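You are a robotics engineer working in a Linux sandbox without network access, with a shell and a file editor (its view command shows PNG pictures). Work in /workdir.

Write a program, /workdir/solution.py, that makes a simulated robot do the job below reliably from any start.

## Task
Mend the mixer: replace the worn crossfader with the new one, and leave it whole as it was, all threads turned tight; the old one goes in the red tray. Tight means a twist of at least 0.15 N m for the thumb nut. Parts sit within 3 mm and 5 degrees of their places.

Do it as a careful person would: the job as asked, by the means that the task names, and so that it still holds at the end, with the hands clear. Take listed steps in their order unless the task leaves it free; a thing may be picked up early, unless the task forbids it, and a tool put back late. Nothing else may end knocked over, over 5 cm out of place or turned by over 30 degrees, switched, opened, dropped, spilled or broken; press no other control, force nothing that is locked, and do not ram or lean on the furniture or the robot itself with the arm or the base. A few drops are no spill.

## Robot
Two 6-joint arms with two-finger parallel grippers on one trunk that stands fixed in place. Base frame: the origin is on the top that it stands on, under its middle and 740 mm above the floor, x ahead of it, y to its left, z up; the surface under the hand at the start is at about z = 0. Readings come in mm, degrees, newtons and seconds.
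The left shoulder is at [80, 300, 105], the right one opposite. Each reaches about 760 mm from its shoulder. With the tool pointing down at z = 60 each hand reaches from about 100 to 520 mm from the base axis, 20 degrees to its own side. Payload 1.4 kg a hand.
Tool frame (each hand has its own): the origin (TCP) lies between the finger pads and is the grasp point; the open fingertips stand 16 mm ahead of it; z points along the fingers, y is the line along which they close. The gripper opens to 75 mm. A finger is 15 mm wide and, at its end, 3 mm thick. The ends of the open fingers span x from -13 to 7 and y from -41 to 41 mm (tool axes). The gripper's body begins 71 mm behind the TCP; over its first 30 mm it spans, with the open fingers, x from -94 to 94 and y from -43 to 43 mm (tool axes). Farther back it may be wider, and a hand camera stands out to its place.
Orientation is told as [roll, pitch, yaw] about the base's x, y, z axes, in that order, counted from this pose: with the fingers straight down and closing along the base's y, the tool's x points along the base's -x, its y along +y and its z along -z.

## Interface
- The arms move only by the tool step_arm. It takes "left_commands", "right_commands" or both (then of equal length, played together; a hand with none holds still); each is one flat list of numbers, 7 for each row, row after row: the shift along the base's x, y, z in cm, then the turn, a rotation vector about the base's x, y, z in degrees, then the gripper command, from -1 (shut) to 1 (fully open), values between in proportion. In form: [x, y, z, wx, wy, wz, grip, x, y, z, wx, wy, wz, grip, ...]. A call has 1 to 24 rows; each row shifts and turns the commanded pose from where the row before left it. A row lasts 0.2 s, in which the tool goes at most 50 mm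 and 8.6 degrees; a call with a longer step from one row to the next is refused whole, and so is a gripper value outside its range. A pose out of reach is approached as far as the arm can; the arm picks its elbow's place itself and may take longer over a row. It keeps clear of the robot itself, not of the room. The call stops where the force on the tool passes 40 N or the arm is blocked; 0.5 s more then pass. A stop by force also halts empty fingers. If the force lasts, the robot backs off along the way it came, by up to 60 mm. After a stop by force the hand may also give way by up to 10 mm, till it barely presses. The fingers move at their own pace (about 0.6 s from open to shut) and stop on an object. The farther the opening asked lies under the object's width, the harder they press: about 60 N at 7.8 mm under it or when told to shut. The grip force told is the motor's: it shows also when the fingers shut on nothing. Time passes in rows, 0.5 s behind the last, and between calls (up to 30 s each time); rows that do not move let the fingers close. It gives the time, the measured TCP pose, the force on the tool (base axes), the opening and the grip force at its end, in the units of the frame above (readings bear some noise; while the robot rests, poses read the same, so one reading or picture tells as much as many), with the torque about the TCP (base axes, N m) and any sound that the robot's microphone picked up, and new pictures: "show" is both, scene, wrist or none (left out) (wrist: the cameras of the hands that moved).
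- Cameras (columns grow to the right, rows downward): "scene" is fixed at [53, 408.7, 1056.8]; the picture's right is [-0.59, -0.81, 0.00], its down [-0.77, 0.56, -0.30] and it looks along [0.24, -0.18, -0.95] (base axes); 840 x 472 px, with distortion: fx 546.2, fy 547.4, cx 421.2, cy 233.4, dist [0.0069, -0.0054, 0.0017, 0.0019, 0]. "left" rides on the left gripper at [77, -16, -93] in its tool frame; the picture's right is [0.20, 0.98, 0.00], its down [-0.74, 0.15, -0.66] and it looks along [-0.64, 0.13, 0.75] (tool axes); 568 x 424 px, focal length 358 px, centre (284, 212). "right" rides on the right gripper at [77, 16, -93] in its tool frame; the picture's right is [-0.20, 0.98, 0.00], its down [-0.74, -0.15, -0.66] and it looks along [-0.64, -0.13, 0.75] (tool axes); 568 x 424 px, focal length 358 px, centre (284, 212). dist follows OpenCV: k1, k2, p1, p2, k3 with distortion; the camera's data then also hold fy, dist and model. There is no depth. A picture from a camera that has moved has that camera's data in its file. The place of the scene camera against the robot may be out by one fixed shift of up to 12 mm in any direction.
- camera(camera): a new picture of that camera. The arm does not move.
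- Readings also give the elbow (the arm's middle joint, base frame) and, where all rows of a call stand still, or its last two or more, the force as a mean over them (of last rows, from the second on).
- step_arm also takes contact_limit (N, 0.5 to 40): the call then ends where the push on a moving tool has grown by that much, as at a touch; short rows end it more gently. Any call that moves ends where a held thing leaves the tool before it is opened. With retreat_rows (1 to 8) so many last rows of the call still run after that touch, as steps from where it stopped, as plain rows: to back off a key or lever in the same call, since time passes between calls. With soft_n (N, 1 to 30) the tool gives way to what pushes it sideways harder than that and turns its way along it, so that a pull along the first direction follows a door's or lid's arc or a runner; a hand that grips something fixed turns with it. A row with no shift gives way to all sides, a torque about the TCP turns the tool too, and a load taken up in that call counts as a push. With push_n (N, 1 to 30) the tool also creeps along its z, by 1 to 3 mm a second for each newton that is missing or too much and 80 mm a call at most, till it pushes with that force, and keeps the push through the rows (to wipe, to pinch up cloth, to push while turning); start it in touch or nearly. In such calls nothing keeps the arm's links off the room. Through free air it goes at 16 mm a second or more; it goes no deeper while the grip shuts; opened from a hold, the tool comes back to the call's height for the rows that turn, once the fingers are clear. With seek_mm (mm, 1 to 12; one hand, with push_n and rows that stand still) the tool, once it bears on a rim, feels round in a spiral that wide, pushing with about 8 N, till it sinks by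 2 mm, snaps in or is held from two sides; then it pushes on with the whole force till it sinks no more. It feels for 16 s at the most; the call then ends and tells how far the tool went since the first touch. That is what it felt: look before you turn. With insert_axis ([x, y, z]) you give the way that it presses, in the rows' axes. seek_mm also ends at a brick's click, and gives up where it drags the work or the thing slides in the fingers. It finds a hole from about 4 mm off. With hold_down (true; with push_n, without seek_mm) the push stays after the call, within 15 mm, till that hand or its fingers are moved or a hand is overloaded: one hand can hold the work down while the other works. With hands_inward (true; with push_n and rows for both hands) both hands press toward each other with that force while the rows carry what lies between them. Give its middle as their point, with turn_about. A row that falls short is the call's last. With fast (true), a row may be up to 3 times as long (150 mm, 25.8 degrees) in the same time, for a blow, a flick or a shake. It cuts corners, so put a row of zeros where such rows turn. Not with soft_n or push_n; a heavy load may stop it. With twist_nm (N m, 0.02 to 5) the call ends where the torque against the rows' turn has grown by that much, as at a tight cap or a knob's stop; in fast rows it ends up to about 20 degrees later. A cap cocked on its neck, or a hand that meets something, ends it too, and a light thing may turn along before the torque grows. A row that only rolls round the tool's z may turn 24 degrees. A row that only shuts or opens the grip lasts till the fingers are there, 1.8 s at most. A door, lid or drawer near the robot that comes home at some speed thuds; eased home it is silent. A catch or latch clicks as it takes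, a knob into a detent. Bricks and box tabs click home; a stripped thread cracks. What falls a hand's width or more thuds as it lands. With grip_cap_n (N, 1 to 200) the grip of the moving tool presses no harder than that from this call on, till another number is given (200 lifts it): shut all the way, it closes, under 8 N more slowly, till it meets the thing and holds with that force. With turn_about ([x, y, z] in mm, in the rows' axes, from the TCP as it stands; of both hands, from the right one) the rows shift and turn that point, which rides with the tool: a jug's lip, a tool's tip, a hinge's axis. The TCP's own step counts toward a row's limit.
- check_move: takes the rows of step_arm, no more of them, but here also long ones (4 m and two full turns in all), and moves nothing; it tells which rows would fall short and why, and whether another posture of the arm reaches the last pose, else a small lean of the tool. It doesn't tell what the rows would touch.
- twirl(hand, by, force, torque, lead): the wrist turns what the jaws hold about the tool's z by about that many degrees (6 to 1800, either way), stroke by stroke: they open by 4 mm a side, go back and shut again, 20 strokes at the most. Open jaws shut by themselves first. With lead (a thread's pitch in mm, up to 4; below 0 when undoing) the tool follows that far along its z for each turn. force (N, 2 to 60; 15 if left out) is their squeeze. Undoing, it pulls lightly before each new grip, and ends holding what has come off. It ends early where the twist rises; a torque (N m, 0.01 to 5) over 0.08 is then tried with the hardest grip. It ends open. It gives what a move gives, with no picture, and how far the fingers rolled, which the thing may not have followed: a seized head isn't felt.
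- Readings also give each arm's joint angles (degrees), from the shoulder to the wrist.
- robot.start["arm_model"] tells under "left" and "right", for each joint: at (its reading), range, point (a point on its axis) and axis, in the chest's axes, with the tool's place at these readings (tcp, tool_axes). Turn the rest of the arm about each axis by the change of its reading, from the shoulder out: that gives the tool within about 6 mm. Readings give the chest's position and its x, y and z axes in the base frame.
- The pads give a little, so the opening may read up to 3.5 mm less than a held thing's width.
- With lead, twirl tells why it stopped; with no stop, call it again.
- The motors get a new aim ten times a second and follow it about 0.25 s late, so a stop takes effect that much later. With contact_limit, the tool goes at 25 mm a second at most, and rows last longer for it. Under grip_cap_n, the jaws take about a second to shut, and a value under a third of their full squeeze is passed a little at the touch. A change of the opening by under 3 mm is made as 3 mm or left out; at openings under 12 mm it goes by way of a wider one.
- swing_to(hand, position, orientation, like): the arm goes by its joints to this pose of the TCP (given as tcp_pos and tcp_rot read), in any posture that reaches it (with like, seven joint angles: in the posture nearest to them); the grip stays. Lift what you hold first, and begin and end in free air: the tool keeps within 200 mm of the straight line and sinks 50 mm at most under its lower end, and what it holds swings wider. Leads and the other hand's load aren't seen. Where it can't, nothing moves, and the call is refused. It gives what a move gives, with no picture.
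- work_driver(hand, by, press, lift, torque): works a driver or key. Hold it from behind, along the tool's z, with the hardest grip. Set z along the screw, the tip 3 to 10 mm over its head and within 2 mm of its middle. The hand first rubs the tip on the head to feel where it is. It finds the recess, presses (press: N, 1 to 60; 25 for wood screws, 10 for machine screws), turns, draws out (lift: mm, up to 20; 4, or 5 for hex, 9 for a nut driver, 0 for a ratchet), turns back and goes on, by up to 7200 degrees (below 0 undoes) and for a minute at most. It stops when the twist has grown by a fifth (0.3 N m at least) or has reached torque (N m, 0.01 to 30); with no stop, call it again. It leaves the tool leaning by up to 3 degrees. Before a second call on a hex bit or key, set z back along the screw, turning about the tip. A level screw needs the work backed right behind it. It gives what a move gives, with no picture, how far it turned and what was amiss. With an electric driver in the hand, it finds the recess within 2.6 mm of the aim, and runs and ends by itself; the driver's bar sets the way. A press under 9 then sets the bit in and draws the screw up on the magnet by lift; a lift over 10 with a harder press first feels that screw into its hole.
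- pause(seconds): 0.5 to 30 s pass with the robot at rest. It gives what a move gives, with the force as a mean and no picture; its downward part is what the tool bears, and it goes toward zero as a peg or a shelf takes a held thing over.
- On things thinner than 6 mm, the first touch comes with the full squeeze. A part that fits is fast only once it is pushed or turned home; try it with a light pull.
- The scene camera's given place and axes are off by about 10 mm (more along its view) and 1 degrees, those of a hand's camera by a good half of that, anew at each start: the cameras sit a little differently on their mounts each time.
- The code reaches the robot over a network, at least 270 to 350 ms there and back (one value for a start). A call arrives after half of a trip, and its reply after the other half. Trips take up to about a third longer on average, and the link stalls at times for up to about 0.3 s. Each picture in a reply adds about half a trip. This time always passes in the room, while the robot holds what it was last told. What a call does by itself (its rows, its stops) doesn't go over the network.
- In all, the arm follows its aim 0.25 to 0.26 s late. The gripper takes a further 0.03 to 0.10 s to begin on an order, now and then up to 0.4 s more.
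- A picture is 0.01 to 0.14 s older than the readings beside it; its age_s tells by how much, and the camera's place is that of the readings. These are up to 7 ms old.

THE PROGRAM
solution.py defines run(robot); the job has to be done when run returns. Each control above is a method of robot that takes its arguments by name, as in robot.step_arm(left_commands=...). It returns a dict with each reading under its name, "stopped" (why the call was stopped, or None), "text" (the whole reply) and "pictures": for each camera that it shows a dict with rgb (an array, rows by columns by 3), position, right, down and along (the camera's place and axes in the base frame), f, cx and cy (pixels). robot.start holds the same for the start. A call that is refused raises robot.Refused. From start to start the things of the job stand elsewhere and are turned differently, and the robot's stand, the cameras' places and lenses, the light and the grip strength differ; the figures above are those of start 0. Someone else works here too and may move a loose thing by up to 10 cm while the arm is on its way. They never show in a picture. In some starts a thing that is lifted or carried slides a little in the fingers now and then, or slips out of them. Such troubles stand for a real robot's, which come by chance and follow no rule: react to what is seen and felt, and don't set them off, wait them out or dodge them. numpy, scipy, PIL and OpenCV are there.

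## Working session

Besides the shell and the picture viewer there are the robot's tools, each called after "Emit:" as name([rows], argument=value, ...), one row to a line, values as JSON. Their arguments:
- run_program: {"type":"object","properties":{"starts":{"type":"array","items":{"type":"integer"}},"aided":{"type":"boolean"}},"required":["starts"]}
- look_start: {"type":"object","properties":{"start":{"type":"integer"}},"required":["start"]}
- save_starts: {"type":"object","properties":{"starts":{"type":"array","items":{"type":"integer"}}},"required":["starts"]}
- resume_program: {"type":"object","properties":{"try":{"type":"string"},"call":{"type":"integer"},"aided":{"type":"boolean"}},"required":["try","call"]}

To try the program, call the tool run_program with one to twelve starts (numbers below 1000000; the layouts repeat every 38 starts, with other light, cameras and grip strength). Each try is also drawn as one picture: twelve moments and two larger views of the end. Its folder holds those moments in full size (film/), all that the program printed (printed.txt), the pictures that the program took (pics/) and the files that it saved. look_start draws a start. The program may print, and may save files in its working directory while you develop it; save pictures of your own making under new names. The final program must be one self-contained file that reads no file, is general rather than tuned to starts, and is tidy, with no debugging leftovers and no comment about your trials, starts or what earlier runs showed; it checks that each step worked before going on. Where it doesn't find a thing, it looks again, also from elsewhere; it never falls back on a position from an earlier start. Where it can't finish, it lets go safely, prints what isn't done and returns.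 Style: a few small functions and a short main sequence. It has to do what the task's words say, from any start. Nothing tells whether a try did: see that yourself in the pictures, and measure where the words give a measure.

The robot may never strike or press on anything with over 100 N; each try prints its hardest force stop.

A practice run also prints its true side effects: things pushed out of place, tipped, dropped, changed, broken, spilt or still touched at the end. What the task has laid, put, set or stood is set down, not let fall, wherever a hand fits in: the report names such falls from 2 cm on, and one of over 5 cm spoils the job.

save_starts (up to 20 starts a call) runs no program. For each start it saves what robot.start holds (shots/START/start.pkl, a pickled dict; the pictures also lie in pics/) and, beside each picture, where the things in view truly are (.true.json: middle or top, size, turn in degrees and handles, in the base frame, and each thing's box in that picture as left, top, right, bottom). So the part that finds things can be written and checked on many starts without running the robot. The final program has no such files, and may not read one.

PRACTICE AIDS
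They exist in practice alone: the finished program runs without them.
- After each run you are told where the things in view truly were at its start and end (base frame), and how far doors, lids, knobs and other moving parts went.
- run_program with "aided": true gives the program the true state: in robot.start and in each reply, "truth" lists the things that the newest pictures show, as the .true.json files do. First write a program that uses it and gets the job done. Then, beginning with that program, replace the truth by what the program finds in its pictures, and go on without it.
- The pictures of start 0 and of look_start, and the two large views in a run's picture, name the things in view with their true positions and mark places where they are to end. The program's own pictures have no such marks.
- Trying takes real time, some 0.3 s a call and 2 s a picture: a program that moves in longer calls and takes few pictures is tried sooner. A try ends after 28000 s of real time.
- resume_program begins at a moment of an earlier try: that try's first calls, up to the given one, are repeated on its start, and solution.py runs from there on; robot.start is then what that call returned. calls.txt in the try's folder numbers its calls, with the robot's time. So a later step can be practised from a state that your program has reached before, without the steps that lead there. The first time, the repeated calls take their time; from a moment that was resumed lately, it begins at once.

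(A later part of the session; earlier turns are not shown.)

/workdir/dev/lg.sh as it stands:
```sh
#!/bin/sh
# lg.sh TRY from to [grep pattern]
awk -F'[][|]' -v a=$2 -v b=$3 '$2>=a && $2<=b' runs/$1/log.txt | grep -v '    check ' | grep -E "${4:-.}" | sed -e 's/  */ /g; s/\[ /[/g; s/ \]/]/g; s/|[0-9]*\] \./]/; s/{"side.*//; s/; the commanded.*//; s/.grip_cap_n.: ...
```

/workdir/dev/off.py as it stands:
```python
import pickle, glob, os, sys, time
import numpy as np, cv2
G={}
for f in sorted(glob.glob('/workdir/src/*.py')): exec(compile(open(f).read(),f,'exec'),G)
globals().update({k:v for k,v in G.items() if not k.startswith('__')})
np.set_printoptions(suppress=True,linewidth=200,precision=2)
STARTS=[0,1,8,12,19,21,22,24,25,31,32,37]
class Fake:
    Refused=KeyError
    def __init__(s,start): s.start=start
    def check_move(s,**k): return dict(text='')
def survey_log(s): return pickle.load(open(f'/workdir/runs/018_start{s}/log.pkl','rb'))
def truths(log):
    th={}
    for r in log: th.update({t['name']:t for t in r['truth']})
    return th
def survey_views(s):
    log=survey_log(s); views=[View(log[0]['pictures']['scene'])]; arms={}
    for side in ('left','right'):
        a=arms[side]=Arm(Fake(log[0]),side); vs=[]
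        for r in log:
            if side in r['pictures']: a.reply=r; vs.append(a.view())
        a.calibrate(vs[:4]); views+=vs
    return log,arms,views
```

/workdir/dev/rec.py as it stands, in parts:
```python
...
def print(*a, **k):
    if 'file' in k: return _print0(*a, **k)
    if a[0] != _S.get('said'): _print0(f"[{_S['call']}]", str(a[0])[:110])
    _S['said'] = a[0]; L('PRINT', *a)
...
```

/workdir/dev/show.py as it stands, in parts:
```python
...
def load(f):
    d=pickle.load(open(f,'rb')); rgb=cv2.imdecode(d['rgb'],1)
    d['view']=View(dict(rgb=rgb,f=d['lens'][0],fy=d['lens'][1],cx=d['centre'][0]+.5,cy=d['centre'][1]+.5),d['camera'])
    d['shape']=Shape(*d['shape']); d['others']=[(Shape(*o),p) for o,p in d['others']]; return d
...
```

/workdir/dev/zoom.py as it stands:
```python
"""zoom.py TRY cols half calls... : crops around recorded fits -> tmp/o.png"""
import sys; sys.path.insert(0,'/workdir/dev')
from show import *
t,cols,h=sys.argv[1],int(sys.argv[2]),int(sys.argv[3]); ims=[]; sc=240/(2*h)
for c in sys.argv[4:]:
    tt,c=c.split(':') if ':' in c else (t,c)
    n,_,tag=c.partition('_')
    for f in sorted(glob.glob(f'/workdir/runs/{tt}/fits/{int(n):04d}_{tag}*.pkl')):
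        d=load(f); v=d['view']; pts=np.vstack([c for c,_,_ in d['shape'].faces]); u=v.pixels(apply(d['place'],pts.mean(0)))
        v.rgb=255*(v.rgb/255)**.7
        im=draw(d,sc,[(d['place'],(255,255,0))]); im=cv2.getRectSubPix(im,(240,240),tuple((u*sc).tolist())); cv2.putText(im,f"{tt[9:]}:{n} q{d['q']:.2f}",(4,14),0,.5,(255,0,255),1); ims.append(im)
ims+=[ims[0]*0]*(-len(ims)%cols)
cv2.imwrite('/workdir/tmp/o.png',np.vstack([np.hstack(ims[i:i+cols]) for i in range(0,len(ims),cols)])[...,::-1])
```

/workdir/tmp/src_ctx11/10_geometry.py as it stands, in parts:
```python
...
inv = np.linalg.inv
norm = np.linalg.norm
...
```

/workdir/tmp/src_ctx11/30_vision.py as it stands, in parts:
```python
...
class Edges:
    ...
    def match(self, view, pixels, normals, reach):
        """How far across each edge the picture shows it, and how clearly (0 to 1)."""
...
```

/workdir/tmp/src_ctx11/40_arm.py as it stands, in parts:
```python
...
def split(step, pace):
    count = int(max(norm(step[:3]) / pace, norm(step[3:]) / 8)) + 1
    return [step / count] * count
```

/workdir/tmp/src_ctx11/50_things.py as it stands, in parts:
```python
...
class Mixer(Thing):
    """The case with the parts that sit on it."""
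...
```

View /workdir/tmp/o.png

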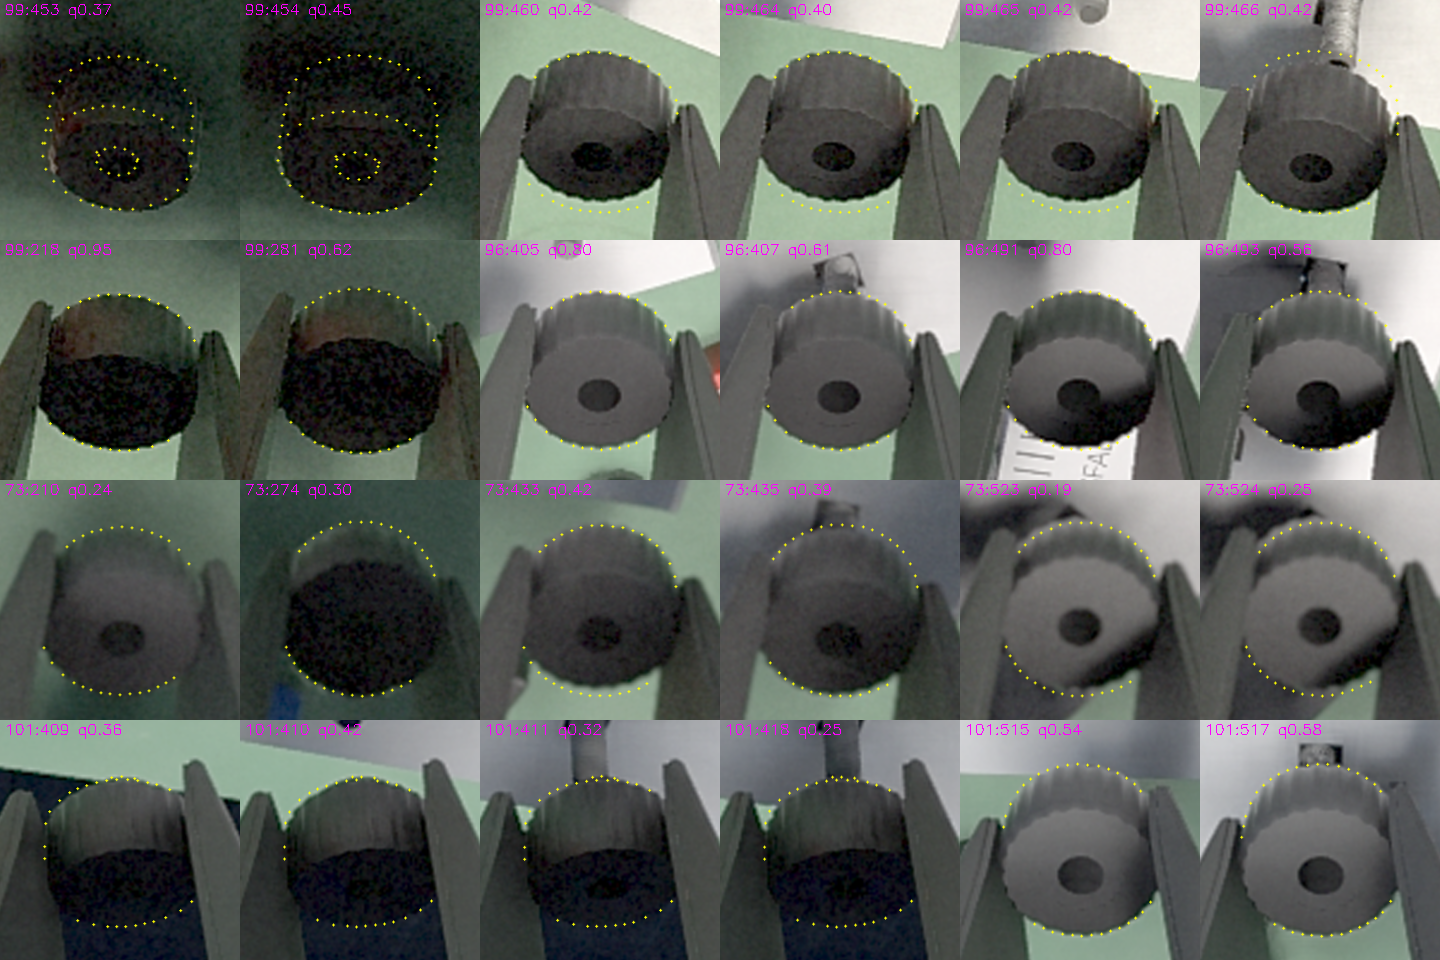

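```bash
cd /workdir && for r in runs/041_*/ runs/038_*/; do grep -q SINKS $r/log.txt || continue; echo -n "$(basename $r | cut -c10-): "; grep -h "SINKS" $r/log.txt | python3 -c "
import sys,re
out=[]
for l in sys.stdin:
    m=re.search(r'SINKS (.*) (True|False) \[(.*)\]',l); v=[float(x) for x in m[3].split()]; n=''.join(w[0] for w in m[1].split())
    out.append(f'{n}{v[2]:.0f}' + ('' if m[2]=='True' else 'F'))
print(' '.join(out))"; done
```

```text
101: nc1 fp0 ln14F ln7 rn7 lc3 rc3 rc3
102: nc1 fp-3 ln8 rn8 lc2 rc11F rc3 rc11F rc2
105: nc0 fp-1 ln17F ln9 rn16F rn8 lc3 rc11F rc11F rc12F rc11F rc11F rc11F rc11F rc12F rc12F rc12F rc12F rc12F rc11F rc12F rc10F rc2 rc11F rc11F rc11F rc3 rc12F rc12F rc12F rc12F rc12F rc12F rc12F rc11F rc3
108: nc4 nc-1 fp-2 ln17F ln9 rn7 lc13F lc4 rc4 rc3
112: nc-0 fp-1 ln8 rn7 lc2 rc4 rc3
83: nc1 fp-2 ln7 rn8 lc2 rc3 rc2
86: nc3 fp-1 ln16F ln7 rn7 lc4 rc4 rc4
94: nc0 fp-1 ln16F ln6 rn17F rn17F rn17F rn17F rn17F rn17F rn8 lc3 rc11F rc2 rc11F rc2
96: nc0 fp-2 ln7 rn16F rn8 lc11F lc3 rc2 rc2
97: nc1 fp-2 ln7 rn9 lc2 rc2 rc2
99: nc1 fp-0 ln21F ln21F ln20F ln12F ln12F ln7
55: nc1 fp9F fp-1 ln8 rn7 lc2 rc2 rc2
58: nc1 fp-1 ln6 rn15F rn6 lc3
65: nc1 fp-2 ln7 rn19F rn9 lc11F lc2 rc4 rc11F rc3
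66: nc1 fp-0 ln17F ln8 rn17F rn9 lc12F lc5 rc3 rc12F rc3
68: nc0 fp-2 ln16F ln7 rn18F rn18F rn17F rn18F rn17F rn18F rn17F rn16F rn8 lc2 rc3 rc11F rc11F rc11F rc11F rc12F rc11F rc11F rc11F rc2
71: nc1 fp-0 ln15F ln7 rn17F rn8 lc12F lc3 rc11F rc3 rc12F rc3
72: nc0 fp9F fp12F fp-2 ln7 rn8 lc2 rc3 rc2
73: nc1 fp-2 ln8 rn8 lc13F lc4 rc4 rc3
```

```bash
cd /workdir && W=170 sh dev/lg.sh 041_start105 660 735 'SINKS|inspect|PRINT|plan|feel|locate|track right cap.*miss.*-2[0-9]' | cut -c1-125 | head -60
```

```text
[661|1990] plan right cap w13.5 lean20 to [324.6 66.5 64.9] roll 3->-84
[664|2002] locate right cap at [408.1 303.8 2.7] up [-0. -0. 1.] hd 178 truth []
[672|2015] feel_level right cap level 5.8
[673|2018] track right cap True q=0.48 moved [-3.7 -2.2 -0. 0. -0. 0.5] miss [3.9 -2.9 -29.3]
[674|2022] track right cap True q=0.44 moved [-3.8 -1. -0. -0. -0. 0.7] miss [0.2 -0.7 -21.]
[676|2029] track right cap True q=0.44 moved [-0.5 0. -0. 0. -0. 0.2] miss [4.8 -0.2 -20.3]
[679|2032] plan right cap w13.5 lean20 to [324.6 66.5 64.9] roll 0->-84
[682|2042] inspect right cap q=0.00 moved [0. 0. 0. -0. 0. 0.]
[682|2042] track right cap True q=0.62 moved [4.4 -5.2 3.5 -1.5 -0.5 0.4] miss [5.5 2.2 -20.]
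[683|2046] track right cap True q=0.59 moved [-2.7 0.4 -0. -0.1 0.1 -0.1] miss [5.7 2. -20.]
[683|2046] inspect right cap q=0.81 moved [1.7 1.5 1. -0. 0.1 -0.]
[684|2050] inspect right cap q=0.59 moved [1.7 1.5 1. 0. -0. 0.]
[685|2053] inspect right cap q=0.64 moved [1.7 1.5 1. 0. -0. 0.]
[689|2064] SINKS right cap False [-0.1 1.2 11.] entry-depth 1
[690|2067] inspect right cap q=0.00 moved [0. 0. 0. -0. 0. 0.]
[691|2071] inspect right cap q=0.00 moved [0. 0. 0. 0. 0. -0.]
[692|2074] inspect right cap q=0.48 moved [-0.7 -0.6 -0.4 -0. 0. -0.]
[693|2078] track right cap True q=0.57 moved [1. 0.2 0.3 0.1 -0.1 -0.1] miss [5. 1.3 -20.4]
[693|2078] inspect right cap q=0.85 moved [1.7 1.5 1. -0. 0. -0.]
[697|2089] SINKS right cap False [-0.5 -0.3 10.8] entry-depth 1
[698|2092] inspect right cap q=0.70 moved [1.7 1.5 1. 0. -0. 0.]
[699|2095] inspect right cap q=0.77 moved [1.7 1.5 1. -0. 0. -0.]
[700|2099] inspect right cap q=0.69 moved [1.7 1.5 1. 0. -0. 0.]
[701|2103] inspect right cap q=0.70 moved [1.7 1.5 1. 0. -0. 0.]
[705|2113] SINKS right cap False [-1.3 1.4 11.5] entry-depth 1
[706|2116] inspect right cap q=0.71 moved [1.7 1.5 1. 0. -0. 0.]
[707|2120] inspect right cap q=0.00 moved [0. 0. 0. -0. -0. 0.]
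[711|2130] SINKS right cap False [1.8 3.4 10.7] entry-depth 1
[712|2134] inspect right cap q=0.81 moved [1.7 1.5 1. -0. 0. -0.]
[713|2137] inspect right cap q=0.80 moved [1.7 1.5 1. -0. 0. -0.]
[714|2141] inspect right cap q=0.81 moved [1.7 1.5 1. -0. 0. -0.]
[718|2152] SINKS right cap False [-1.3 -0. 11.1] entry-depth 1
[719|2155] inspect right cap q=0.00 moved [0. 0. 0. -0. -0. 0.]
[720|2158] inspect right cap q=0.67 moved [1.7 1.5 1. 0. -0. 0.]
[724|2169] SINKS right cap False [-1. 2.8 11.] entry-depth 1
[725|2172] inspect right cap q=0.00 moved [0. 0. 0. -0. 0. -0.]
[726|2176] inspect right cap q=0.00 moved [0. 0. 0. -0. 0. 0.]
[727|2180] inspect right cap q=0.00 moved [0. 0. 0. 0. 0. -0.]
[728|2183] inspect right cap q=0.83 moved [1.8 1.6 1. -0. 0. -0.]
[732|2194] SINKS right cap False [0.9 -0.7 10.9] entry-depth 1
[732|2194] PRINT Trouble: the right cap does not go onto its seat.
```

```bash
cd /workdir && W=170 sh dev/lg.sh 041_start105 733 1130 'SINKS|PRINT|plan|feel' | cut -c1-105 | sed 's/entry-depth.*//' | head -70;  python3 dev/zoom.py 041_start105 6 60 673 674 676 683_i 685_i 693_i
```

```text
[736|2196] plan right cap w13.5 lean20 to [280. 280. 0.] roll -85->-53
[751|2223] plan right cap w23.4 lean10 to [324.7 62.6 69.3] roll 39->8
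[761|2249] feel_level right cap level 4.5
[766|2259] plan right cap w23.4 lean10 to [324.7 62.6 69.3] roll 43->8
[777|2295] SINKS right cap False [-0. -0.5 11.8] 
[785|2319] SINKS right cap False [0.5 0.2 11.7] 
[793|2344] SINKS right cap False [-1.1 4.9 11.8] 
[798|2357] SINKS right cap False [0.6 -0.7 11.6] 
[806|2382] SINKS right cap False [-2.7 4. 12.4] 
[814|2406] SINKS right cap False [3.5 -0.5 11.] 
[822|2430] SINKS right cap False [-4.2 -1. 11.9] 
[822|2430] PRINT Trouble: the right cap does not go onto its seat.
[826|2433] plan right cap w23.4 lean10 to [340. 300. 0.] roll 8->-14
[842|2460] plan right cap w23.4 lean20 to [321.7 63.2 66.5] roll -13->8
[852|2483] feel_level right cap level 5.4
[858|2496] plan right cap w23.4 lean20 to [321.7 63.2 66.5] roll -15->8
[869|2529] SINKS right cap False [0. 1.2 10.2] 
[874|2545] SINKS right cap True [0.5 -2.1 2.2] 
[902|2577] PRINT Trouble: stopped in row 1 (left hand): the force on the tool passed its limit at 41 N (t
[906|2580] plan right cap w23.4 lean20 to [340. 300. 0.] roll 9->-15
[921|2607] plan right cap w23.4 lean10 to [321.1 63.8 71.2] roll -6->8
[931|2629] feel_level right cap level 2.0
[936|2639] plan right cap w23.4 lean10 to [321.1 63.8 71.2] roll -7->8
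[948|2676] SINKS right cap False [0.5 -0.7 10.9] 
[954|2693] SINKS right cap False [-0.3 -1.7 10.6] 
[961|2714] SINKS right cap False [0.6 3.5 11.2] 
[965|2726] SINKS right cap True [2.3 -1.8 2.6] 
[997|2761] plan red cap w13.5 lean10 to [305.9 139.9 62.7] roll 71->17
[1007|2784] feel_level red cap level 5.3
[1012|2794] plan red cap w13.5 lean10 to [305.9 139.9 62.7] roll 69->17
[1022|2824] SINKS red cap False [0.1 -0.3 11.9] 
[1030|2849] SINKS red cap False [1.8 -0.2 12.1] 
[1036|2866] SINKS red cap False [-2.3 -0.7 11.9] 
[1044|2890] SINKS red cap False [0.1 2.5 11.8] 
[1050|2908] SINKS red cap False [-1.8 -2.4 11.9] 
[1055|2921] SINKS red cap False [-2. 1.6 11.9] 
[1062|2942] SINKS red cap False [0.7 -1.9 12.] 
[1062|2942] PRINT Trouble: the red cap does not go onto its seat.
[1066|2945] plan red cap w13.5 lean10 to [260. 260. 0.] roll 18->-53
[1082|2974] plan red cap w13.5 lean0 to [312. 145.4 66.4] roll -47->16
[1092|2997] feel_level red cap level -1.4
[1097|3007] plan red cap w13.5 lean0 to [312. 145.4 66.4] roll -47->16
[1108|3042] SINKS red cap False [-0.1 0.4 11.] 
[1113|3057] SINKS red cap True [2.7 1. 2.6] 
[1130|3082] PRINT The mixer is mended.
```

View /workdir/tmp/o.png

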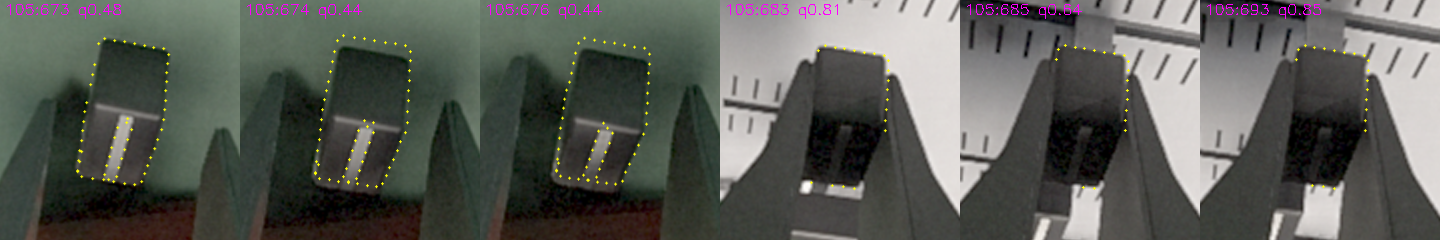

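```bash
cd /workdir && cat > tmp/a1.py <<'EOF'
import sys; sys.path.insert(0,'/workdir/dev')
from show import *
import re
m=Mixer(); P={p.name:p for p in m.parts}
rows=[]
for r in sorted(glob.glob('runs/041_*')+glob.glob('runs/038_*')+glob.glob('runs/033_*')):
    last=None; fails=[]
    for l in open(r+'/log.txt'):
        if ' inspect ' in l: last=int(re.match(r'\[(\d+)',l)[1])
        if 'feel_level' in l: fails=[]
        k=re.search(r'SINKS (.*) (True|False) \[(.*)\]',l)
        if not k or k[1] not in P or not P[k[1]].small: continue
        v=np.array([float(x) for x in k[3].split()]); th=P[k[1]]
        if k[2]=='False': fails.append(v); continue
        d=load(glob.glob(f'{r}/fits/{last:04d}_inspect.pkl')[0])
        A=np.vstack([c for c,_,_ in (th.body or th.shape).faces]); B=np.vstack([c for c,_,_ in d['shape'].faces])
        if A.shape!=B.shape: continue
        T=np.eye(4); T[:3]=np.linalg.lstsq(np.c_[A,np.ones(len(A))],B,rcond=None)[0].T
        cam=(inv(d['place']@T)@d['view'].camera)[:3,3]-(0,0,9); f=-cam[:2]/norm(cam[:2]); tan=norm(cam[:2])/cam[2]
        rows.append((r[5:],k[1],v[:2]@f,f[0]*v[1]-f[1]*v[0],v[2],tan,len(fails),np.mean([x[2] for x in fails]) if fails else np.nan,abs(f[0])))
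pickle.dump(rows,open('tmp/a1.pkl','wb'))
for kind in ('nut','cap'):
    R=np.array([x[2:] for x in rows if kind in x[1] and abs(x[2])<10])
    print(kind,len(R),'fwd',R[:,0].mean().round(2),R[:,0].std().round(2),'side',R[:,1].mean().round(2),R[:,1].std().round(2),'z',R[:,2].mean().round(2),R[:,2].std().round(2),'corr(fwd,z)',np.corrcoef(R[:,0],R[:,2])[0,1].round(2),np.polyfit(R[:,2],R[:,0],1).round(2))
    for x in rows:
        if kind in x[1] and x[6]: print('  ',x[0][:3],x[0][9:],x[1][:5],' '.join(f'{y:5.1f}' for y in x[2:]))
EOF
python3 tmp/a1.py
```

```text
nut 54 fwd -1.21 1.0 side 0.25 0.84 z 7.4 0.83 corr(fwd,z) -0.32 [-0.39  1.67]
   033 14 left   -2.2   0.3   6.9   0.7   1.0  15.2   0.9
   033 16 left   -1.5   1.2   7.3   0.7   1.0  15.5   0.8
   033 4 left   -1.8  -0.6   8.8   0.7   1.0  18.0   1.0
   033 9 left   -2.4  -0.2   8.5   0.7   1.0  17.3   0.9
   038 58 right  -1.5   0.6   6.1   1.1   1.0  15.0   0.1
   038 65 right  -2.8   1.2   9.3   0.7   1.0  18.7   0.9
   038 66 left   -3.1  -0.6   8.5   1.1   1.0  17.2   0.9
   038 66 right  -3.3   0.6   8.7   0.8   1.0  17.3   1.0
   038 68 left   -2.4   1.0   7.2   0.7   1.0  16.3   0.8
   038 68 right  -0.5   1.0   7.5   0.7   1.0  15.7   0.8
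   038 71 left   -2.5   0.6   6.8   1.1   1.0  15.4   1.0
   038 71 right  -2.1   0.4   7.9   0.8   1.0  16.6   1.0
   041 101 left   -1.2  -0.6   7.1   1.4   1.0  14.4   0.6
   041 105 left   -2.9   0.6   8.8   0.8   1.0  16.9   0.9
   041 105 right  -2.2   2.0   7.5   0.8   1.0  16.4   0.8
   041 108 left   -3.0   0.9   8.8   0.8   1.0  16.9   0.5
   041 86 left   -1.3  -0.7   7.1   0.8   1.0  16.2   0.9
   041 94 left   -1.1   1.2   6.4   0.8   1.0  16.1   0.9
   041 94 right  -1.8   2.2   8.1   0.9   6.0  16.9   1.0
   041 96 right  -1.9   1.3   7.8   0.8   1.0  16.3   1.0
   041 99 left   62.5 -13.3   7.3   1.1   5.0  16.9   1.0
cap 80 fwd -1.35 1.13 side 0.27 0.77 z 2.7 0.73 corr(fwd,z) -0.33 [-0.52  0.06]
   033 11 red c  -0.6  -1.0   2.7   0.8   1.0  11.4   1.0
   033 14 right  -2.3  -0.1   2.5   0.7   1.0  11.3   1.0
   033 15 red c  -2.4  -0.6   2.8   1.2   1.0  11.2   1.0
   033 16 red c  -2.6   0.5   2.3   1.0   1.0  10.7   1.0
   033 3 right  -3.8   1.4   2.0   1.3   1.0  11.1   0.1
   033 3 red c  -1.9   1.7   2.9   0.9   1.0  11.8   1.0
   033 9 red c  -1.6   0.3   1.9   0.7   1.0  10.4   0.1
   038 65 left   -2.3   0.9   2.2   0.7   1.0  10.8   0.2
   038 65 red c  -2.1   1.3   2.6   0.7   1.0  10.8   1.0
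   038 66 left   -3.9   0.6   5.2   1.6   1.0  11.7   0.2
   038 66 red c  -2.0   0.5   3.4   1.1   1.0  12.2   1.0
   038 68 red c  -2.0   0.3   2.4   0.7   1.0  11.0   1.0
   038 71 left   -2.3   0.1   3.3   1.1   1.0  11.5   0.1
   038 71 right  -1.3  -0.8   2.9   1.1   1.0  11.2   0.1
   038 71 red c  -1.1  -0.9   3.2   1.6   1.0  11.6   1.0
   038 73 left   -3.4   1.2   4.1   0.7   1.0  12.6   0.2
   041 102 right  -0.7   1.1   2.6   1.1   1.0  10.6   0.2
   041 102 red c  -1.9   1.0   2.0   1.6   1.0  11.2   1.0
   041 105 right  -2.1  -0.2   2.2   1.7   1.0  10.2   0.1
   041 105 right  -2.1  -2.0   2.6   1.1   3.0  10.9   0.2
   041 105 red c  -2.8  -0.5   2.6   0.8   1.0  11.0   1.0
   041 108 left   -5.7   1.3   4.5   0.9   1.0  13.2   0.2
   041 94 right  -2.8   1.0   2.1   0.8   1.0  10.7   1.0
   041 94 red c  -1.4   0.4   2.3   0.8   1.0  10.7   1.0
   041 96 left   -2.1   1.5   2.6   1.1   1.0  11.3   0.2
```

```bash
cd /workdir; grep -E "SURVEY|plan|PRINT" runs/041_start107/log.txt | cut -c1-150; W=170 sh dev/lg.sh 041_start107 88 113 | tail -22; grep "check" runs/041_start107/log.txt | tail -16 | cut -c1-175 | sed 's/  */ /g' | awk 'NR%3==1'
```

```text
[19|88] SURVEY left [('mixer', array([244.8,  17. ]), 173), ('red tray', array([475.5, 127.5]), 18), ('new crossfader', array([ -30.9, -130. ]), -76)]
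[43|112] plan new crossfader w21.4 lean20 to [-131. -160.   10.] roll 10->51
[90|133] plan new crossfader w23.5 lean50 to [-151. -160.   10.] roll 9->54
[99|180] PRINT Trouble: a pose is out of reach.
[101|182] PRINT Trouble: a pose is out of reach.
[103|185] PRINT Trouble: a pose is out of reach.
[105|187] PRINT Trouble: a pose is out of reach.
[113|187] PRINT Trouble: the robot's body is in the way.
[113|187] PRINT Not done: stand up the new crossfader, pull off the left cap, pull off the right cap, pull off the red cap, unscrew the left nut, unsc
[94|167] track new crossfader True q=0.73 moved [-0.9 2.2 -3.9 -2. -0.6 -0.7] miss [1.3 -9.2 -43.2]
[95] r 13 d [3.9 7.7 -28.6] [-1.9 -0.7 -0.6] -> [13.9 -130.6 30.5] [-14.2 -4.9 107.9] gap 42.0 F [0.1 -1. 0.] Tz -0.02 PIC 
[95|171] track new crossfader True q=0.47 moved [-0.3 2.2 -2.2 -0.3 -0.1 -0.3] miss [-3.2 -14.5 -16.1]
[96] r 11 d [-0.5 2.5 -1.6] [-0.5 -0.1 -0.3] -> [13.1 -126.4 28.5] [-15. -5.8 107.1] gap 42.0 F [-0.5 0.3 -0.3] Tz 0.04 PIC 
[96|174] track new crossfader True q=0.47 moved [-0.1 0.4 0.1 -0.7 -0.2 -0.4] miss [-2.5 -18.3 -14.]
[97] r 11 d [0.2 -1.1 0.4] [-2.2 0.4 0.2] -> [12.8 -125.1 27.6] [-15.1 -5.8 107.] gap 42.0 F [-0.7 -0.2 -0.2] Tz 0.01 PIC 
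[97|178] track new crossfader True q=0.48 moved [-0.2 0. -0.3 -0.3 -0. 0.3] miss [-2.4 -19.6 -13.4]
[98] r 1 d [0. 0. 0.] [0. 0. 0.] -> [11.8 -125.1 31.6] [-15. -6.1 107.1] gap 21.2 F [0.7 -0.1 2.1] Tz 0.0 {cap200} 
[99] r 5 d [-0.3 0.8 45.3] [0. 0. 0.] -> [13.1 -126. 36.9] [-15.1 -5.4 107.1] gap 21.2 F [-0.1 0.3 -1.1] Tz 0.03 [('right hand out of reach, approached as far as the arm 
[99|180] PRINT Trouble: a pose is out of reach.
[100] r 1 d [1. -3.9 2.] [-4.1 0.9 1.] -> [13.1 -125.9 36.9] [-15.1 -5.4 107.1] gap 21.2 F [-0.6 -0.8 -1.] Tz -0.01 [('right hand out of reach, approached as far as the a
[101] r 4 d [0. 0. 30.] [0. 0. 0.] -> [13.1 -125.9 37.] [-15.1 -5.4 107.1] gap 21.2 F [0. -1. -1.2] Tz 0.05 [('right hand out of reach, approached as far as the arm can',
[101|182] PRINT Trouble: a pose is out of reach.
[102] r 1 d [1. -3.9 2.] [-4.1 0.9 1.1] -> [13.1 -125.9 37.] [-15.1 -5.5 107.1] gap 21.2 F [0.2 -0.5 -1.2] Tz -0.02 [('right hand out of reach, approached as far as the a
[103] r 4 d [0. 0. 30.] [0. 0. 0.] -> [13.1 -125.8 37.] [-15.1 -5.5 107.1] gap 21.2 F [-0.1 0.4 -1.4] Tz -0.01 [('right hand out of reach, approached as far as the arm ca
[103|185] PRINT Trouble: a pose is out of reach.
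[104] r 1 d [1. -3.9 2.] [-4. 0.9 1.1] -> [13. -125.8 37.] [-15.1 -5.5 107.1] gap 21.2 F [-0.3 -0.7 -1.4] Tz 0.03 [('right hand out of reach, approached as far as the arm
[105] r 4 d [0. 0. 30.] [0. 0. 0.] -> [13. -125.8 37.1] [-15.1 -5.5 107.1] gap 21.2 F [-0.5 0.4 -1.6] Tz 0.02 [('right hand out of reach, approached as far as the arm can
[105|187] PRINT Trouble: a pose is out of reach.
[113|187] PRINT Trouble: the robot's body is in the way.
[113|187] PRINT Not done: stand up the new crossfader, pull off the left cap, pull off the right cap, pull off the red cap, unscrew the left nut, unscrew the right nut, l
[113|187] END cpu 60
[81|133] check right hand would fall short: row 19 (row 19: the arm would meet the robot's body; short by 10.0 mm and 0.0 degrees; no clear posture reaches the last 
[84|133] check right hand would fall short: row 10 (row 10: the arm would meet the robot's body; short by 9.0 mm and 0.0 degrees; no clear posture reaches the last p
[87|133] check right hand would fall short: row 5, 6, 7, 8, 9, 10, 11, 12, 13, 19 (row 5: the arm would meet the robot's body; short by 8.0 mm and 6.0 degrees; no cl
[107|187] check right hand would fall short: row 1, 2, 3, 4, 5, 6, 7, 8, 9, 10, 11, 12, 13, 14, 15, 16, 17, 18, 19, 20, 21, 22, 23, 24 (row 1: the arm would meet the 
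[110|187] check right hand would fall short: row 1, 2, 3, 4, 5, 6, 7, 8, 9, 10, 11, 12, 13 (row 1: the arm would meet the robot's body; short by 135.0 mm and 0.0 degr
[113|187] check right hand would fall short: row 1, 2, 3 (row 1: the arm would meet the robot's body; short by 135.0 mm and 0.0 degrees; another posture of the arm re
```

```bash
cd /workdir && grep -h "check" runs/041_start107/log.txt | tail -7 | cut -c1-260 | sed 's/  */ /g; s/row 1, 2, 3, 4, 5, 6, 7, 8, 9, 10, 11, 12, 13/row 1..13/'; W=200 sh dev/lg.sh 041_start107 19 94 'locate|find|track|\] [lr] ' | cut -c1-150; ls runs/041_start107/film | head -20
```

```text
[107|187] check right hand would fall short: row 1..13, 14, 15, 16, 17, 18, 19, 20, 21, 22, 23, 24 (row 1: the arm would meet the 
[108|187] check right hand would fall short: row 1, 2, 3 (row 1: the arm would meet the robot's body; short by 98.0 mm and 0.0 degrees; another posture of the arm rea
[109|187] check right hand would fall short: row 1..13, 14, 15, 16, 17, 18 (row 1: the arm would meet the robot's body; short by 1
[110|187] check right hand would fall short: row 1..13 (row 1: the arm would meet the robot's body; short by 135.0 mm and 0.0 degr
[111|187] check right hand would fall short: row 1..13, 14, 15, 16, 17, 18, 19, 20, 21 (row 1: the arm would meet the robot's body
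[112|187] check right hand would fall short: row 1..13, 14, 15, 16, 17, 18 (row 1: the arm would meet the robot's body; short by 1
[113|187] check right hand would fall short: row 1, 2, 3 (row 1: the arm would meet the robot's body; short by 135.0 mm and 0.0 degrees; another posture of the arm re
[19|88] find mixer 1 (array([244.8, 17. , 3.2]), 173, np.float64(1.0))
[19|88] locate mixer at [244.8 17. 3.2] up [-0. 0. 1.] hd 173 truth []
[46|133] find new crossfader 1 (array([9.6, -148.1, 17.7]), -73, np.float64(0.0))
[46|133] locate new crossfader at [9.6 -148.1 17.7] up [0. -1. 0.] hd -73 truth []
[93|162] find new crossfader 1 (array([12. , -149.5, 20.6]), -73, np.float64(0.0))
[93|162] locate new crossfader at [12. -149.5 20.6] up [0. -1. 0.] hd -73 truth []
[94|167] track new crossfader True q=0.73 moved [-0.9 2.2 -3.9 -2. -0.6 -0.7] miss [1.3 -9.2 -43.2]
00_0s.png
01_14s.png
02_22s.png
03_51s.png
04_64s.png
05_80s.png
06_99s.png
07_112s.png
08_128s.png
09_152s.png
10_171s.png
11_190s.png
```

View /workdir/runs/041_start107/film.png

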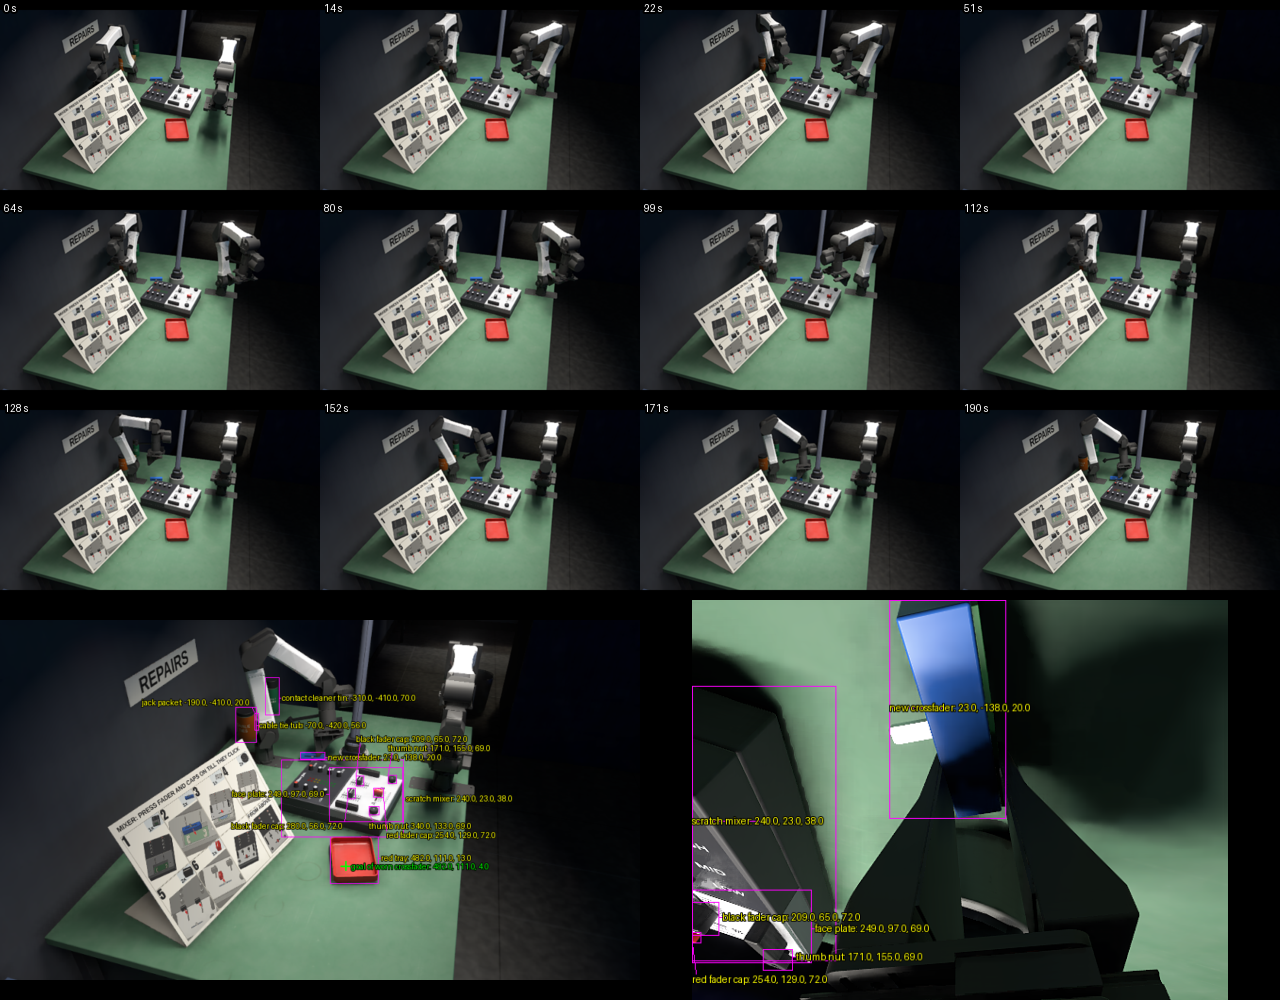

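```bash
cd /workdir && for s in 94 83 105; do c=$(grep -m1 "STOP.*force" runs/041_start$s/log.txt | sed 's/^\[\([0-9]*\).*/\1/'); echo "== $s $c $(grep STEP runs/041_start$s/log.txt | awk -F'[][|]' -v c=$c '$2<=c' | tail -1 | cut -c1-50)"; W=140 sh dev/lg.sh 041_start$s $((c-3)) $((c+1)) | cut -c1-140; done; echo; W=150 sh dev/lg.sh 041_start108 355 386 | grep -v inspect; echo; W=150 sh dev/lg.sh 041_start108 460 470
```

```text
== 94 378 [347|1017] STEP 9 lay_on face plate {"side": "left
[375] l 5 d [0. 0. -8.] [0. 0. 0.] -> [260.7 119.9 96.2] [-0.2 -2.8 -40.8] gap 11.6 F [-0.2 0.1 -1.] Tz -0.02 
[376] l 20 d [-0. -0. 0.] [0. 0. 0.] -> [260.1 120. 94.2] [-0.4 -2.3 -40.8] gap 11.6 F [0.4 0.1 -3.3] Tz -0.01 
[377] l 10 d [0. 0. -29.] [0. 0. 0.] -> [261.3 119.5 78.5] [-0.4 -3.1 -40.7] gap 11.6 F [2.7 -2.6 11.2] Tz 0.01 
[377|1092] SINKS face plate True [-0. -0.4 -0.7] entry-depth 0
[378] l 1 d [0. 0. 0.] [0. 0. 0.] -> [261.4 119.8 77.4] [-0.1 -3.4 -40.9] gap 26.4 F [1.5 -1.1 1.1] Tz -0.01 STOP stopped in row 1 (left han
[379] l 6 d [0. 0. 50.] [0. 0. 0.] -> [262. 120.7 123.4] [0.2 -3. -41.] gap 29.6 F [0. -0.9 -0.9] Tz -0.02 PIC 
[379|1095] STEP 10 screw_on left nut 
== 83 375 [344|1005] STEP 9 lay_on face plate {"side": "left
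[372] l 5 d [0. 0. -8.] [0. 0. 0.] -> [358.7 324.4 95.3] [-1.5 0.8 -39.8] gap 11.7 F [0.1 -0.6 -2.4] Tz 0.0 
[373] l 20 d [-0. -0. 0.] [0. 0. 0.] -> [358. 325.5 94.1] [-1.7 1.1 -39.8] gap 11.7 F [1.9 0.6 -1.5] Tz 0.01 
[374] l 10 d [0. 0. -29.] [0. 0. 0.] -> [358.6 324.6 76.8] [-1.2 0.3 -39.9] gap 11.7 F [3.5 -0.9 7.4] Tz 0.0 
[374|1084] SINKS face plate True [-1.4 1.8 -2.5] entry-depth 0
[375] l 1 d [0. 0. 0.] [0. 0. 0.] -> [358.6 325.1 76.3] [-0.8 0.3 -40.1] gap 24.5 F [1.4 0.7 1.1] Tz 0.03 STOP stopped in row 1 (left hand):
[376] l 6 d [0. 0. 50.] [0. 0. 0.] -> [356.9 325.2 121.5] [-1.1 0.8 -40.] gap 29.8 F [1.4 -0.2 -0.6] Tz -0.01 PIC 
[376|1087] STEP 10 screw_on left nut 
== 105 902 [657|1990] STEP 13 press_on right cap {"side": "le
[899] l 1 d [0. 0. -5.] [0.1 0. 0.2] -> [312.4 70.3 80.8] [1.8 -26.1 -51.1] gap 23.5 F [-6.6 4.5 29.3] Tz -0.03 
[900] l 1 d [0. 0. -5.] [0.1 0.1 0.] -> [311.2 71.2 78.3] [1.7 -25.9 -51.1] gap 23.5 F [-7.3 6.9 33.] Tz -0.04 
[901] l 1 d [0. 0. -5.] [0. 0. 0.] -> [310.9 71.1 77.9] [1.8 -26.2 -51.1] gap 23.5 F [-8.7 9.1 36.2] Tz -0.11 
[902] l 1 d [0. 0. -5.] [0.2 0.1 0.] -> [312.2 70.4 87.3] [1.9 -27.2 -51.1] gap 23.5 F [0.3 0.3 4.6] Tz -0.03 STOP stopped in row 1 (left ha
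[902|2577] PRINT Trouble: stopped in row 1 (left hand): the force on the tool passed its limit at 41 N (the readings are from after the stop
[903] l 1 d [1.4 0.3 0.6] [0. -0.6 -0.6] -> [312.7 70.6 87.7] [2.1 -27.3 -51.4] gap 23.5 F [-1.2 -1. 4.8] Tz 0.04 

[357|1055] plan new crossfader w19.1 lean10 to [258. 273.5 32.1] roll -3->-2
[359] l 24 d [-348.1 -141.8 44.6] [-28.1 13.3 63.3] -> [160.3 -100.4 124.3] [2.1 -12.5 -78.7] gap 37.0 F [-0.3 3.1 -2.9] Tz -0.02 
[360] l 13 d [-17.6 -1.8 -34.5] [-0.6 1.4 2.9] -> [140.9 -101. 91.] [0.3 -13. -75.5] gap 37.0 F [-1.1 0. 0.4] Tz -0.01 PIC 
[360|1069] find new crossfader 1 (array([147.8, -106.9, 1.9]), 103, np.float64(1.0))
[360|1069] locate new crossfader at [147.8 -106.9 1.9] up [-0.1 -0. 1.] hd 103 truth []
[361] l 14 d [3.1 5.1 -40.6] [-2. -1.5 -1.] -> [143.9 -96.5 50.] [1.3 -15.5 -76.8] gap 37.0 F [-0.3 1.1 -0.8] Tz -0.03 PIC 
[361|1074] track new crossfader True q=0.61 moved [0.1 2. 0.8 -0.7 -0.5 -0.2] miss [4. -8.4 -47.3]
[362] l 12 d [2.1 -3.4 -23.] [-0.6 -0.5 -0.2] -> [145.7 -99.6 27.8] [1.6 -16.2 -77.1] gap 37.0 F [0.4 0.1 -0.2] Tz 0.02 PIC 
[362|1078] track new crossfader True q=0.43 moved [0.9 0.1 0.3 -0.3 -0.1 0.1] miss [3.1 -5.2 -24.8]
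[363] l 1 d [0. 0. 0.] [0. 0. 0.] -> [145.8 -99.6 28.] [1.6 -16.2 -77.1] gap 19.2 F [0.7 -1. -0.2] Tz -0.01 {cap200} 
[364] l 5 d [0. 0.1 45.] [0. 0. 0.] -> [146.7 -97.9 69.1] [1.6 -15.5 -77.1] gap 19.2 F [0.3 -2.1 -0.1] Tz 0.03 
[365|1081] plan new crossfader w19.1 lean10 to [258. 273.5 32.1] roll -1->-2
[367] l 24 d [108.4 374.2 37.2] [1.8 5.3 72.] -> [254.3 274.5 109.7] [-0.5 -11.1 -4.9] gap 19.2 F [-0.2 0.2 0.4] Tz -0.03 
[368] l 7 d [1.5 -0.5 -0.4] [-0.7 -0.7 -0.5] -> [256.2 274. 109.4] [-0.7 -11.8 -5.1] gap 19.2 F [0.8 0.1 -0.4] Tz 0.0 PIC 
[368|1090] track new crossfader True q=0.48 moved [5.4 0.1 2.8 0.8 -0.6 -0.] miss [3.8 -0.7 -25.2]
[369] l 12 d [2.5 -0. -18.3] [0.8 0.1 0.] -> [259.1 274.5 91.7] [0.1 -11.5 -4.9] gap 19.2 F [0.4 -0.7 0.2] Tz 0.06 PIC 
[369|1094] track new crossfader True q=0.45 moved [-0.6 0.1 -0.1 -0. 0.1 0.] miss [3.7 -0.3 -25.3]
[370] l 12 d [-0.4 -0.4 -15.6] [0. 0.1 -0.3] -> [258.2 273.7 76.] [-0.1 -11.5 -5.5] gap 19.0 F [-0.8 -0.4 -0.1] Tz 0.01 PIC 
[370|1098] track new crossfader True q=0.43 moved [-0.5 -0.4 -0. -0. -0. -0.] miss [3.7 -0.4 -25.3]
[371] l 5 d [0. 0. -8.] [0. 0. 0.] -> [258.2 273.5 69.4] [-0.1 -11.6 -5.5] gap 19.0 F [-0.4 0.2 -0.2] Tz -0.02 
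[372] l 20 d [0. 0. 0.] [0. 0. 0.] -> [258.5 274. 67.4] [0. -11.2 -5.4] gap 19.0 F [0. 0. -0.6] Tz 0.0 
[373] l 4 d [0. 0. -11.] [0. 0. 0.] -> [258.8 273.8 63.7] [0. -11.4 -5.3] gap 19.0 F [1.4 -1.2 8.2] Tz 0.02 
[373|1107] SINKS new crossfader True [-0.3 -0.1 3.6] entry-depth 1
[374] l 1 d [0.6 0.1 3.7] [0.1 0.1 0.2] -> [258.8 273.3 63.9] [0. -11.4 -5.4] gap 19.0 F [-1. 0.5 2.3] Tz -0.03 
[375] l 1 d [0. 0. 0.] [0. 0. 0.] -> [258.7 273.5 64.] [0. -11.4 -5.4] gap 27.0 F [-0.1 0.5 -0.1] Tz -0.01 
[376] l 1 d [0. 0. 0.] [0. 0. 0.] -> [258.7 273.5 64.] [0. -11.4 -5.4] gap 19.0 F [-0.5 -0.8 -0.1] Tz 0.02 
[377] l 1 d [0. 0. -5.] [0. 0. 0.] -> [258.7 273.3 63.6] [0. -11.4 -5.4] gap 19.0 F [1.2 0.1 8.6] Tz 0.03 
[378] l 1 d [0. 0. -5.] [0. 0. 0.] -> [258.7 273.5 63.4] [0. -11.5 -5.4] gap 19.0 F [1.7 -0.4 13.3] Tz 0.01 
[379] l 1 d [0. 0. -5.] [0. 0. 0.] -> [258.7 273.5 63.4] [0. -11.8 -5.4] gap 19.0 F [1.1 -0.1 18.1] Tz 0.03 
[380] l 1 d [0. 0. -5.] [0. 0.3 0.] -> [258.7 273.8 63.1] [0. -12.2 -5.3] gap 19.0 F [0.3 0.3 22.7] Tz 0.05 
[381] l 1 d [0. 0. -5.] [0.1 0.7 0.] -> [258.2 273.4 60.9] [0. -11.7 -5.4] gap 19.0 F [-2.8 0.8 24.8] Tz -0.03 
[382] l 1 d [0. 0. -5.] [0. 0.2 0.] -> [258. 273.1 60.3] [0. -11.6 -5.5] gap 19.0 F [-6.8 1.7 28.7] Tz -0.01 
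[383] l 1 d [0. 0. -5.] [0. 0.2 0.] -> [256.8 274.1 58.7] [0. -11.3 -5.3] gap 19.0 F [-5.4 0.9 33.3] Tz 0.02 
[384] l 1 d [0. 0. -5.] [0. -0.1 0.] -> [256.4 273.4 58.6] [0. -11.3 -5.5] gap 19.0 F [-7.4 2.3 36.4] Tz 0.03 
[385] l 1 d [0. 0. -5.] [0. -0.1 0.] -> [258.3 273.8 63.6] [0. -12.1 -5.3] gap 19.0 F [-1.4 -0.1 2.6] Tz 0.0 STOP stopped in row 1 (left hand): the fo
[385|1120] PRINT Trouble: stopped in row 1 (left hand): the force on the tool passed its limit at 43 N (the readings are from after the stop)
[386] l 1 d [0.1 -0.5 0.1] [0. 0. 0.1] -> [258.5 273.8 63.7] [0. -12.2 -5.3] gap 19.0 F [-0.3 -0.1 4.4] Tz 0.01 

[466] l 24 d [125.1 -3.3 67.5] [-3.8 -4.8 -68.7] -> [-46.7 210.5 159.6] [-7.1 -3.8 -122.] gap 11.8 F [-8.7 0.4 6.2] Tz 0.62 
[467] l 24 d [212.6 50.1 8.3] [0.3 -0.2 96.8] -> [96.5 184.5 162.3] [-23. 2.2 -43.1] gap 15.2 F [-1.1 1.6 -2.1] Tz -0.65 STOP stopped in row 21 (left 
[467|1282] PRINT Trouble: stopped in row 21 (left hand): the force on the tool passed its limit at 49 N (the readings are from after the stop)
[468] l 1 d [2.1 -0.4 5.1] [-0.7 -0.4 0.1] -> [92.2 184.2 160.6] [-22.8 1.4 -48.] gap 13.0 F [-3.8 -0.5 -1.6] Tz -0.6 [('left hand out of reach, appro
[469] l 1 d [0. 0. 0.] [0. -5. 0.] -> [89.5 187.6 161.3] [-19.3 -0.5 -47.7] gap 12.2 F [-2.6 -0.3 -0.7] Tz -0.55 
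[470] l 1 d [0. 0. 0.] [0. 0. 0.] -> [89.5 187.7 161.2] [-19.3 -0.4 -47.7] gap 12.0 F [-2. 0.2 -3.] Tz -0.51 
```

```bash
cd /workdir && W=140 sh dev/lg.sh 041_start108 436 480 'plan|PRINT|locate|inspect|\] [lr] (2[0-9]|1[5-9])|STOP' ; cat tmp/m1.py | head -30; cat dev/offck.py
```

```text
[442|1233] plan face plate w11.6 lean0 to [262.1 240.7 53.8] roll -84->73
[446|1252] locate face plate at [-234.7 164.6 17.5] up [0.1 -0. 1.] hd -150 truth []
[458|1267] plan face plate w11.6 lean0 to [262.1 240.7 53.8] roll -84->73
[467] l 24 d [212.6 50.1 8.3] [0.3 -0.2 96.8] -> [96.5 184.5 162.3] [-23. 2.2 -43.1] gap 15.2 F [-1.1 1.6 -2.1] Tz -0.65 STOP stopped in row
[467|1282] PRINT Trouble: stopped in row 21 (left hand): the force on the tool passed its limit at 49 N (the readings are from after the sto
[472|1285] plan face plate w11.6 lean0 to [-200. 180. 0.] roll 0->-82
[475|1300] inspect face plate q=0.78 moved [-0.7 1.2 -12. 8.3 2.9 0.5]
import sys; sys.path.insert(0,'/workdir/dev')
from offck import *
def mapimg(h,sc=2):
    b=h.bench; im=np.zeros((360,360,3),np.uint8); im[b.open>0]=(90,90,90); im[b.mat>0]=(60,140,60); im[b.mat>30]=(80,180,80)
    im=cv2.resize(im,None,fx=sc,fy=sc,interpolation=cv2.INTER_NEAREST)
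    P=lambda p:tuple((((np.asarray(p)[:2]-b.CORNER)/5+.5)*sc).astype(int).tolist())
    for t in b.things+b.fixtures:
        c=apply(t.place,oblong(0,0,0,*t.size[:2])); cv2.polylines(im,[np.array([P(x) for x in c])],True,(255,255,0) if t in b.things else (0,128,255),1)
    return im,P
if __name__=='__main__':
    ims=[]
    for a in sys.argv[1:]:
        t,k=a.split(':'); h,he,tray,f=ck(t,int(k)); im,P=mapimg(h)
        ims.append(np.rot90(im[40:680,60:560].transpose(1,0,2),2).copy())
    cv2.imwrite('/workdir/tmp/o.png',np.hstack(ims))
"""offline checkpoint loader: hand, helper, tray, fader = ck(TRY, step)"""
import sys; sys.path.insert(0,'/workdir/dev')
from off import *
def ck(t,k):
    d=pickle.load(open(f'/workdir/runs/{t}/ck{k:02d}.pkl','rb')); robot=Fake(pickle.load(open('/workdir/shots/0/start.pkl','rb')))
    arms=[Arm(robot,s) for s in (d['side'],'left' if d['side']=='right' else 'right')]
    mixer,tray,fader=Mixer(),red_tray(),crossfader("new crossfader",BLUE,BLUE); al=[mixer,tray,fader,mixer.fader,mixer.plate,*mixer.nuts,*mixer.caps]
    for th,p,r in zip(al,d['places'],d['raised']): th.place,th.raised=p,r
    things=[al[i] for i in d['loose']]; mixer.parts=[al[i] for i in d['parts']]; hands=[]
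    for a,b,h in zip(arms,arms[::-1],d['hands']):
        a.mount=h['mount']; bench=Bench.__new__(Bench); bench.things,bench.fixtures=things,robot_parts(a,b); xx,yy=np.meshgrid(*[np.arange(360)*5]*2); bench.cells=np.dstack([xx-600,yy-900,0*xx]); bench.mat,bench.open=h['mat'].astype(np.float32),h['open'].astype(np.float32)
        hands.append(Hand(a,bench,mixer))
    hands[0].helper,hands[1].helper=hands[::-1]
    for th,l in zip(al,d.get("lost",[])): th.lost=l
    return hands[0],hands[1],tray,fader
def why(h,th,g,site=None):
    site=site or h.site_of(th); tools=h.tools(th,site,g); sl=[h.arm.slack(pose(z=l)@tools).min() for l in (0,20,45,75)]; pts=apply(tools,hand_points(g.width+PLAY))
    return f"w{g.width} lean{g.lean} slack {np.round(sl)} down {tools[0,0,2,2]:.2f} room {h.bench.room(pts,[th,site.host]).min():.0f} body {h.bench.room(pts[...,16:,:],[th]).min():.0f} low {pts[...,4:,2].min():.0f} rate {h.rate(th,site,g)[0]:.0f}"
```

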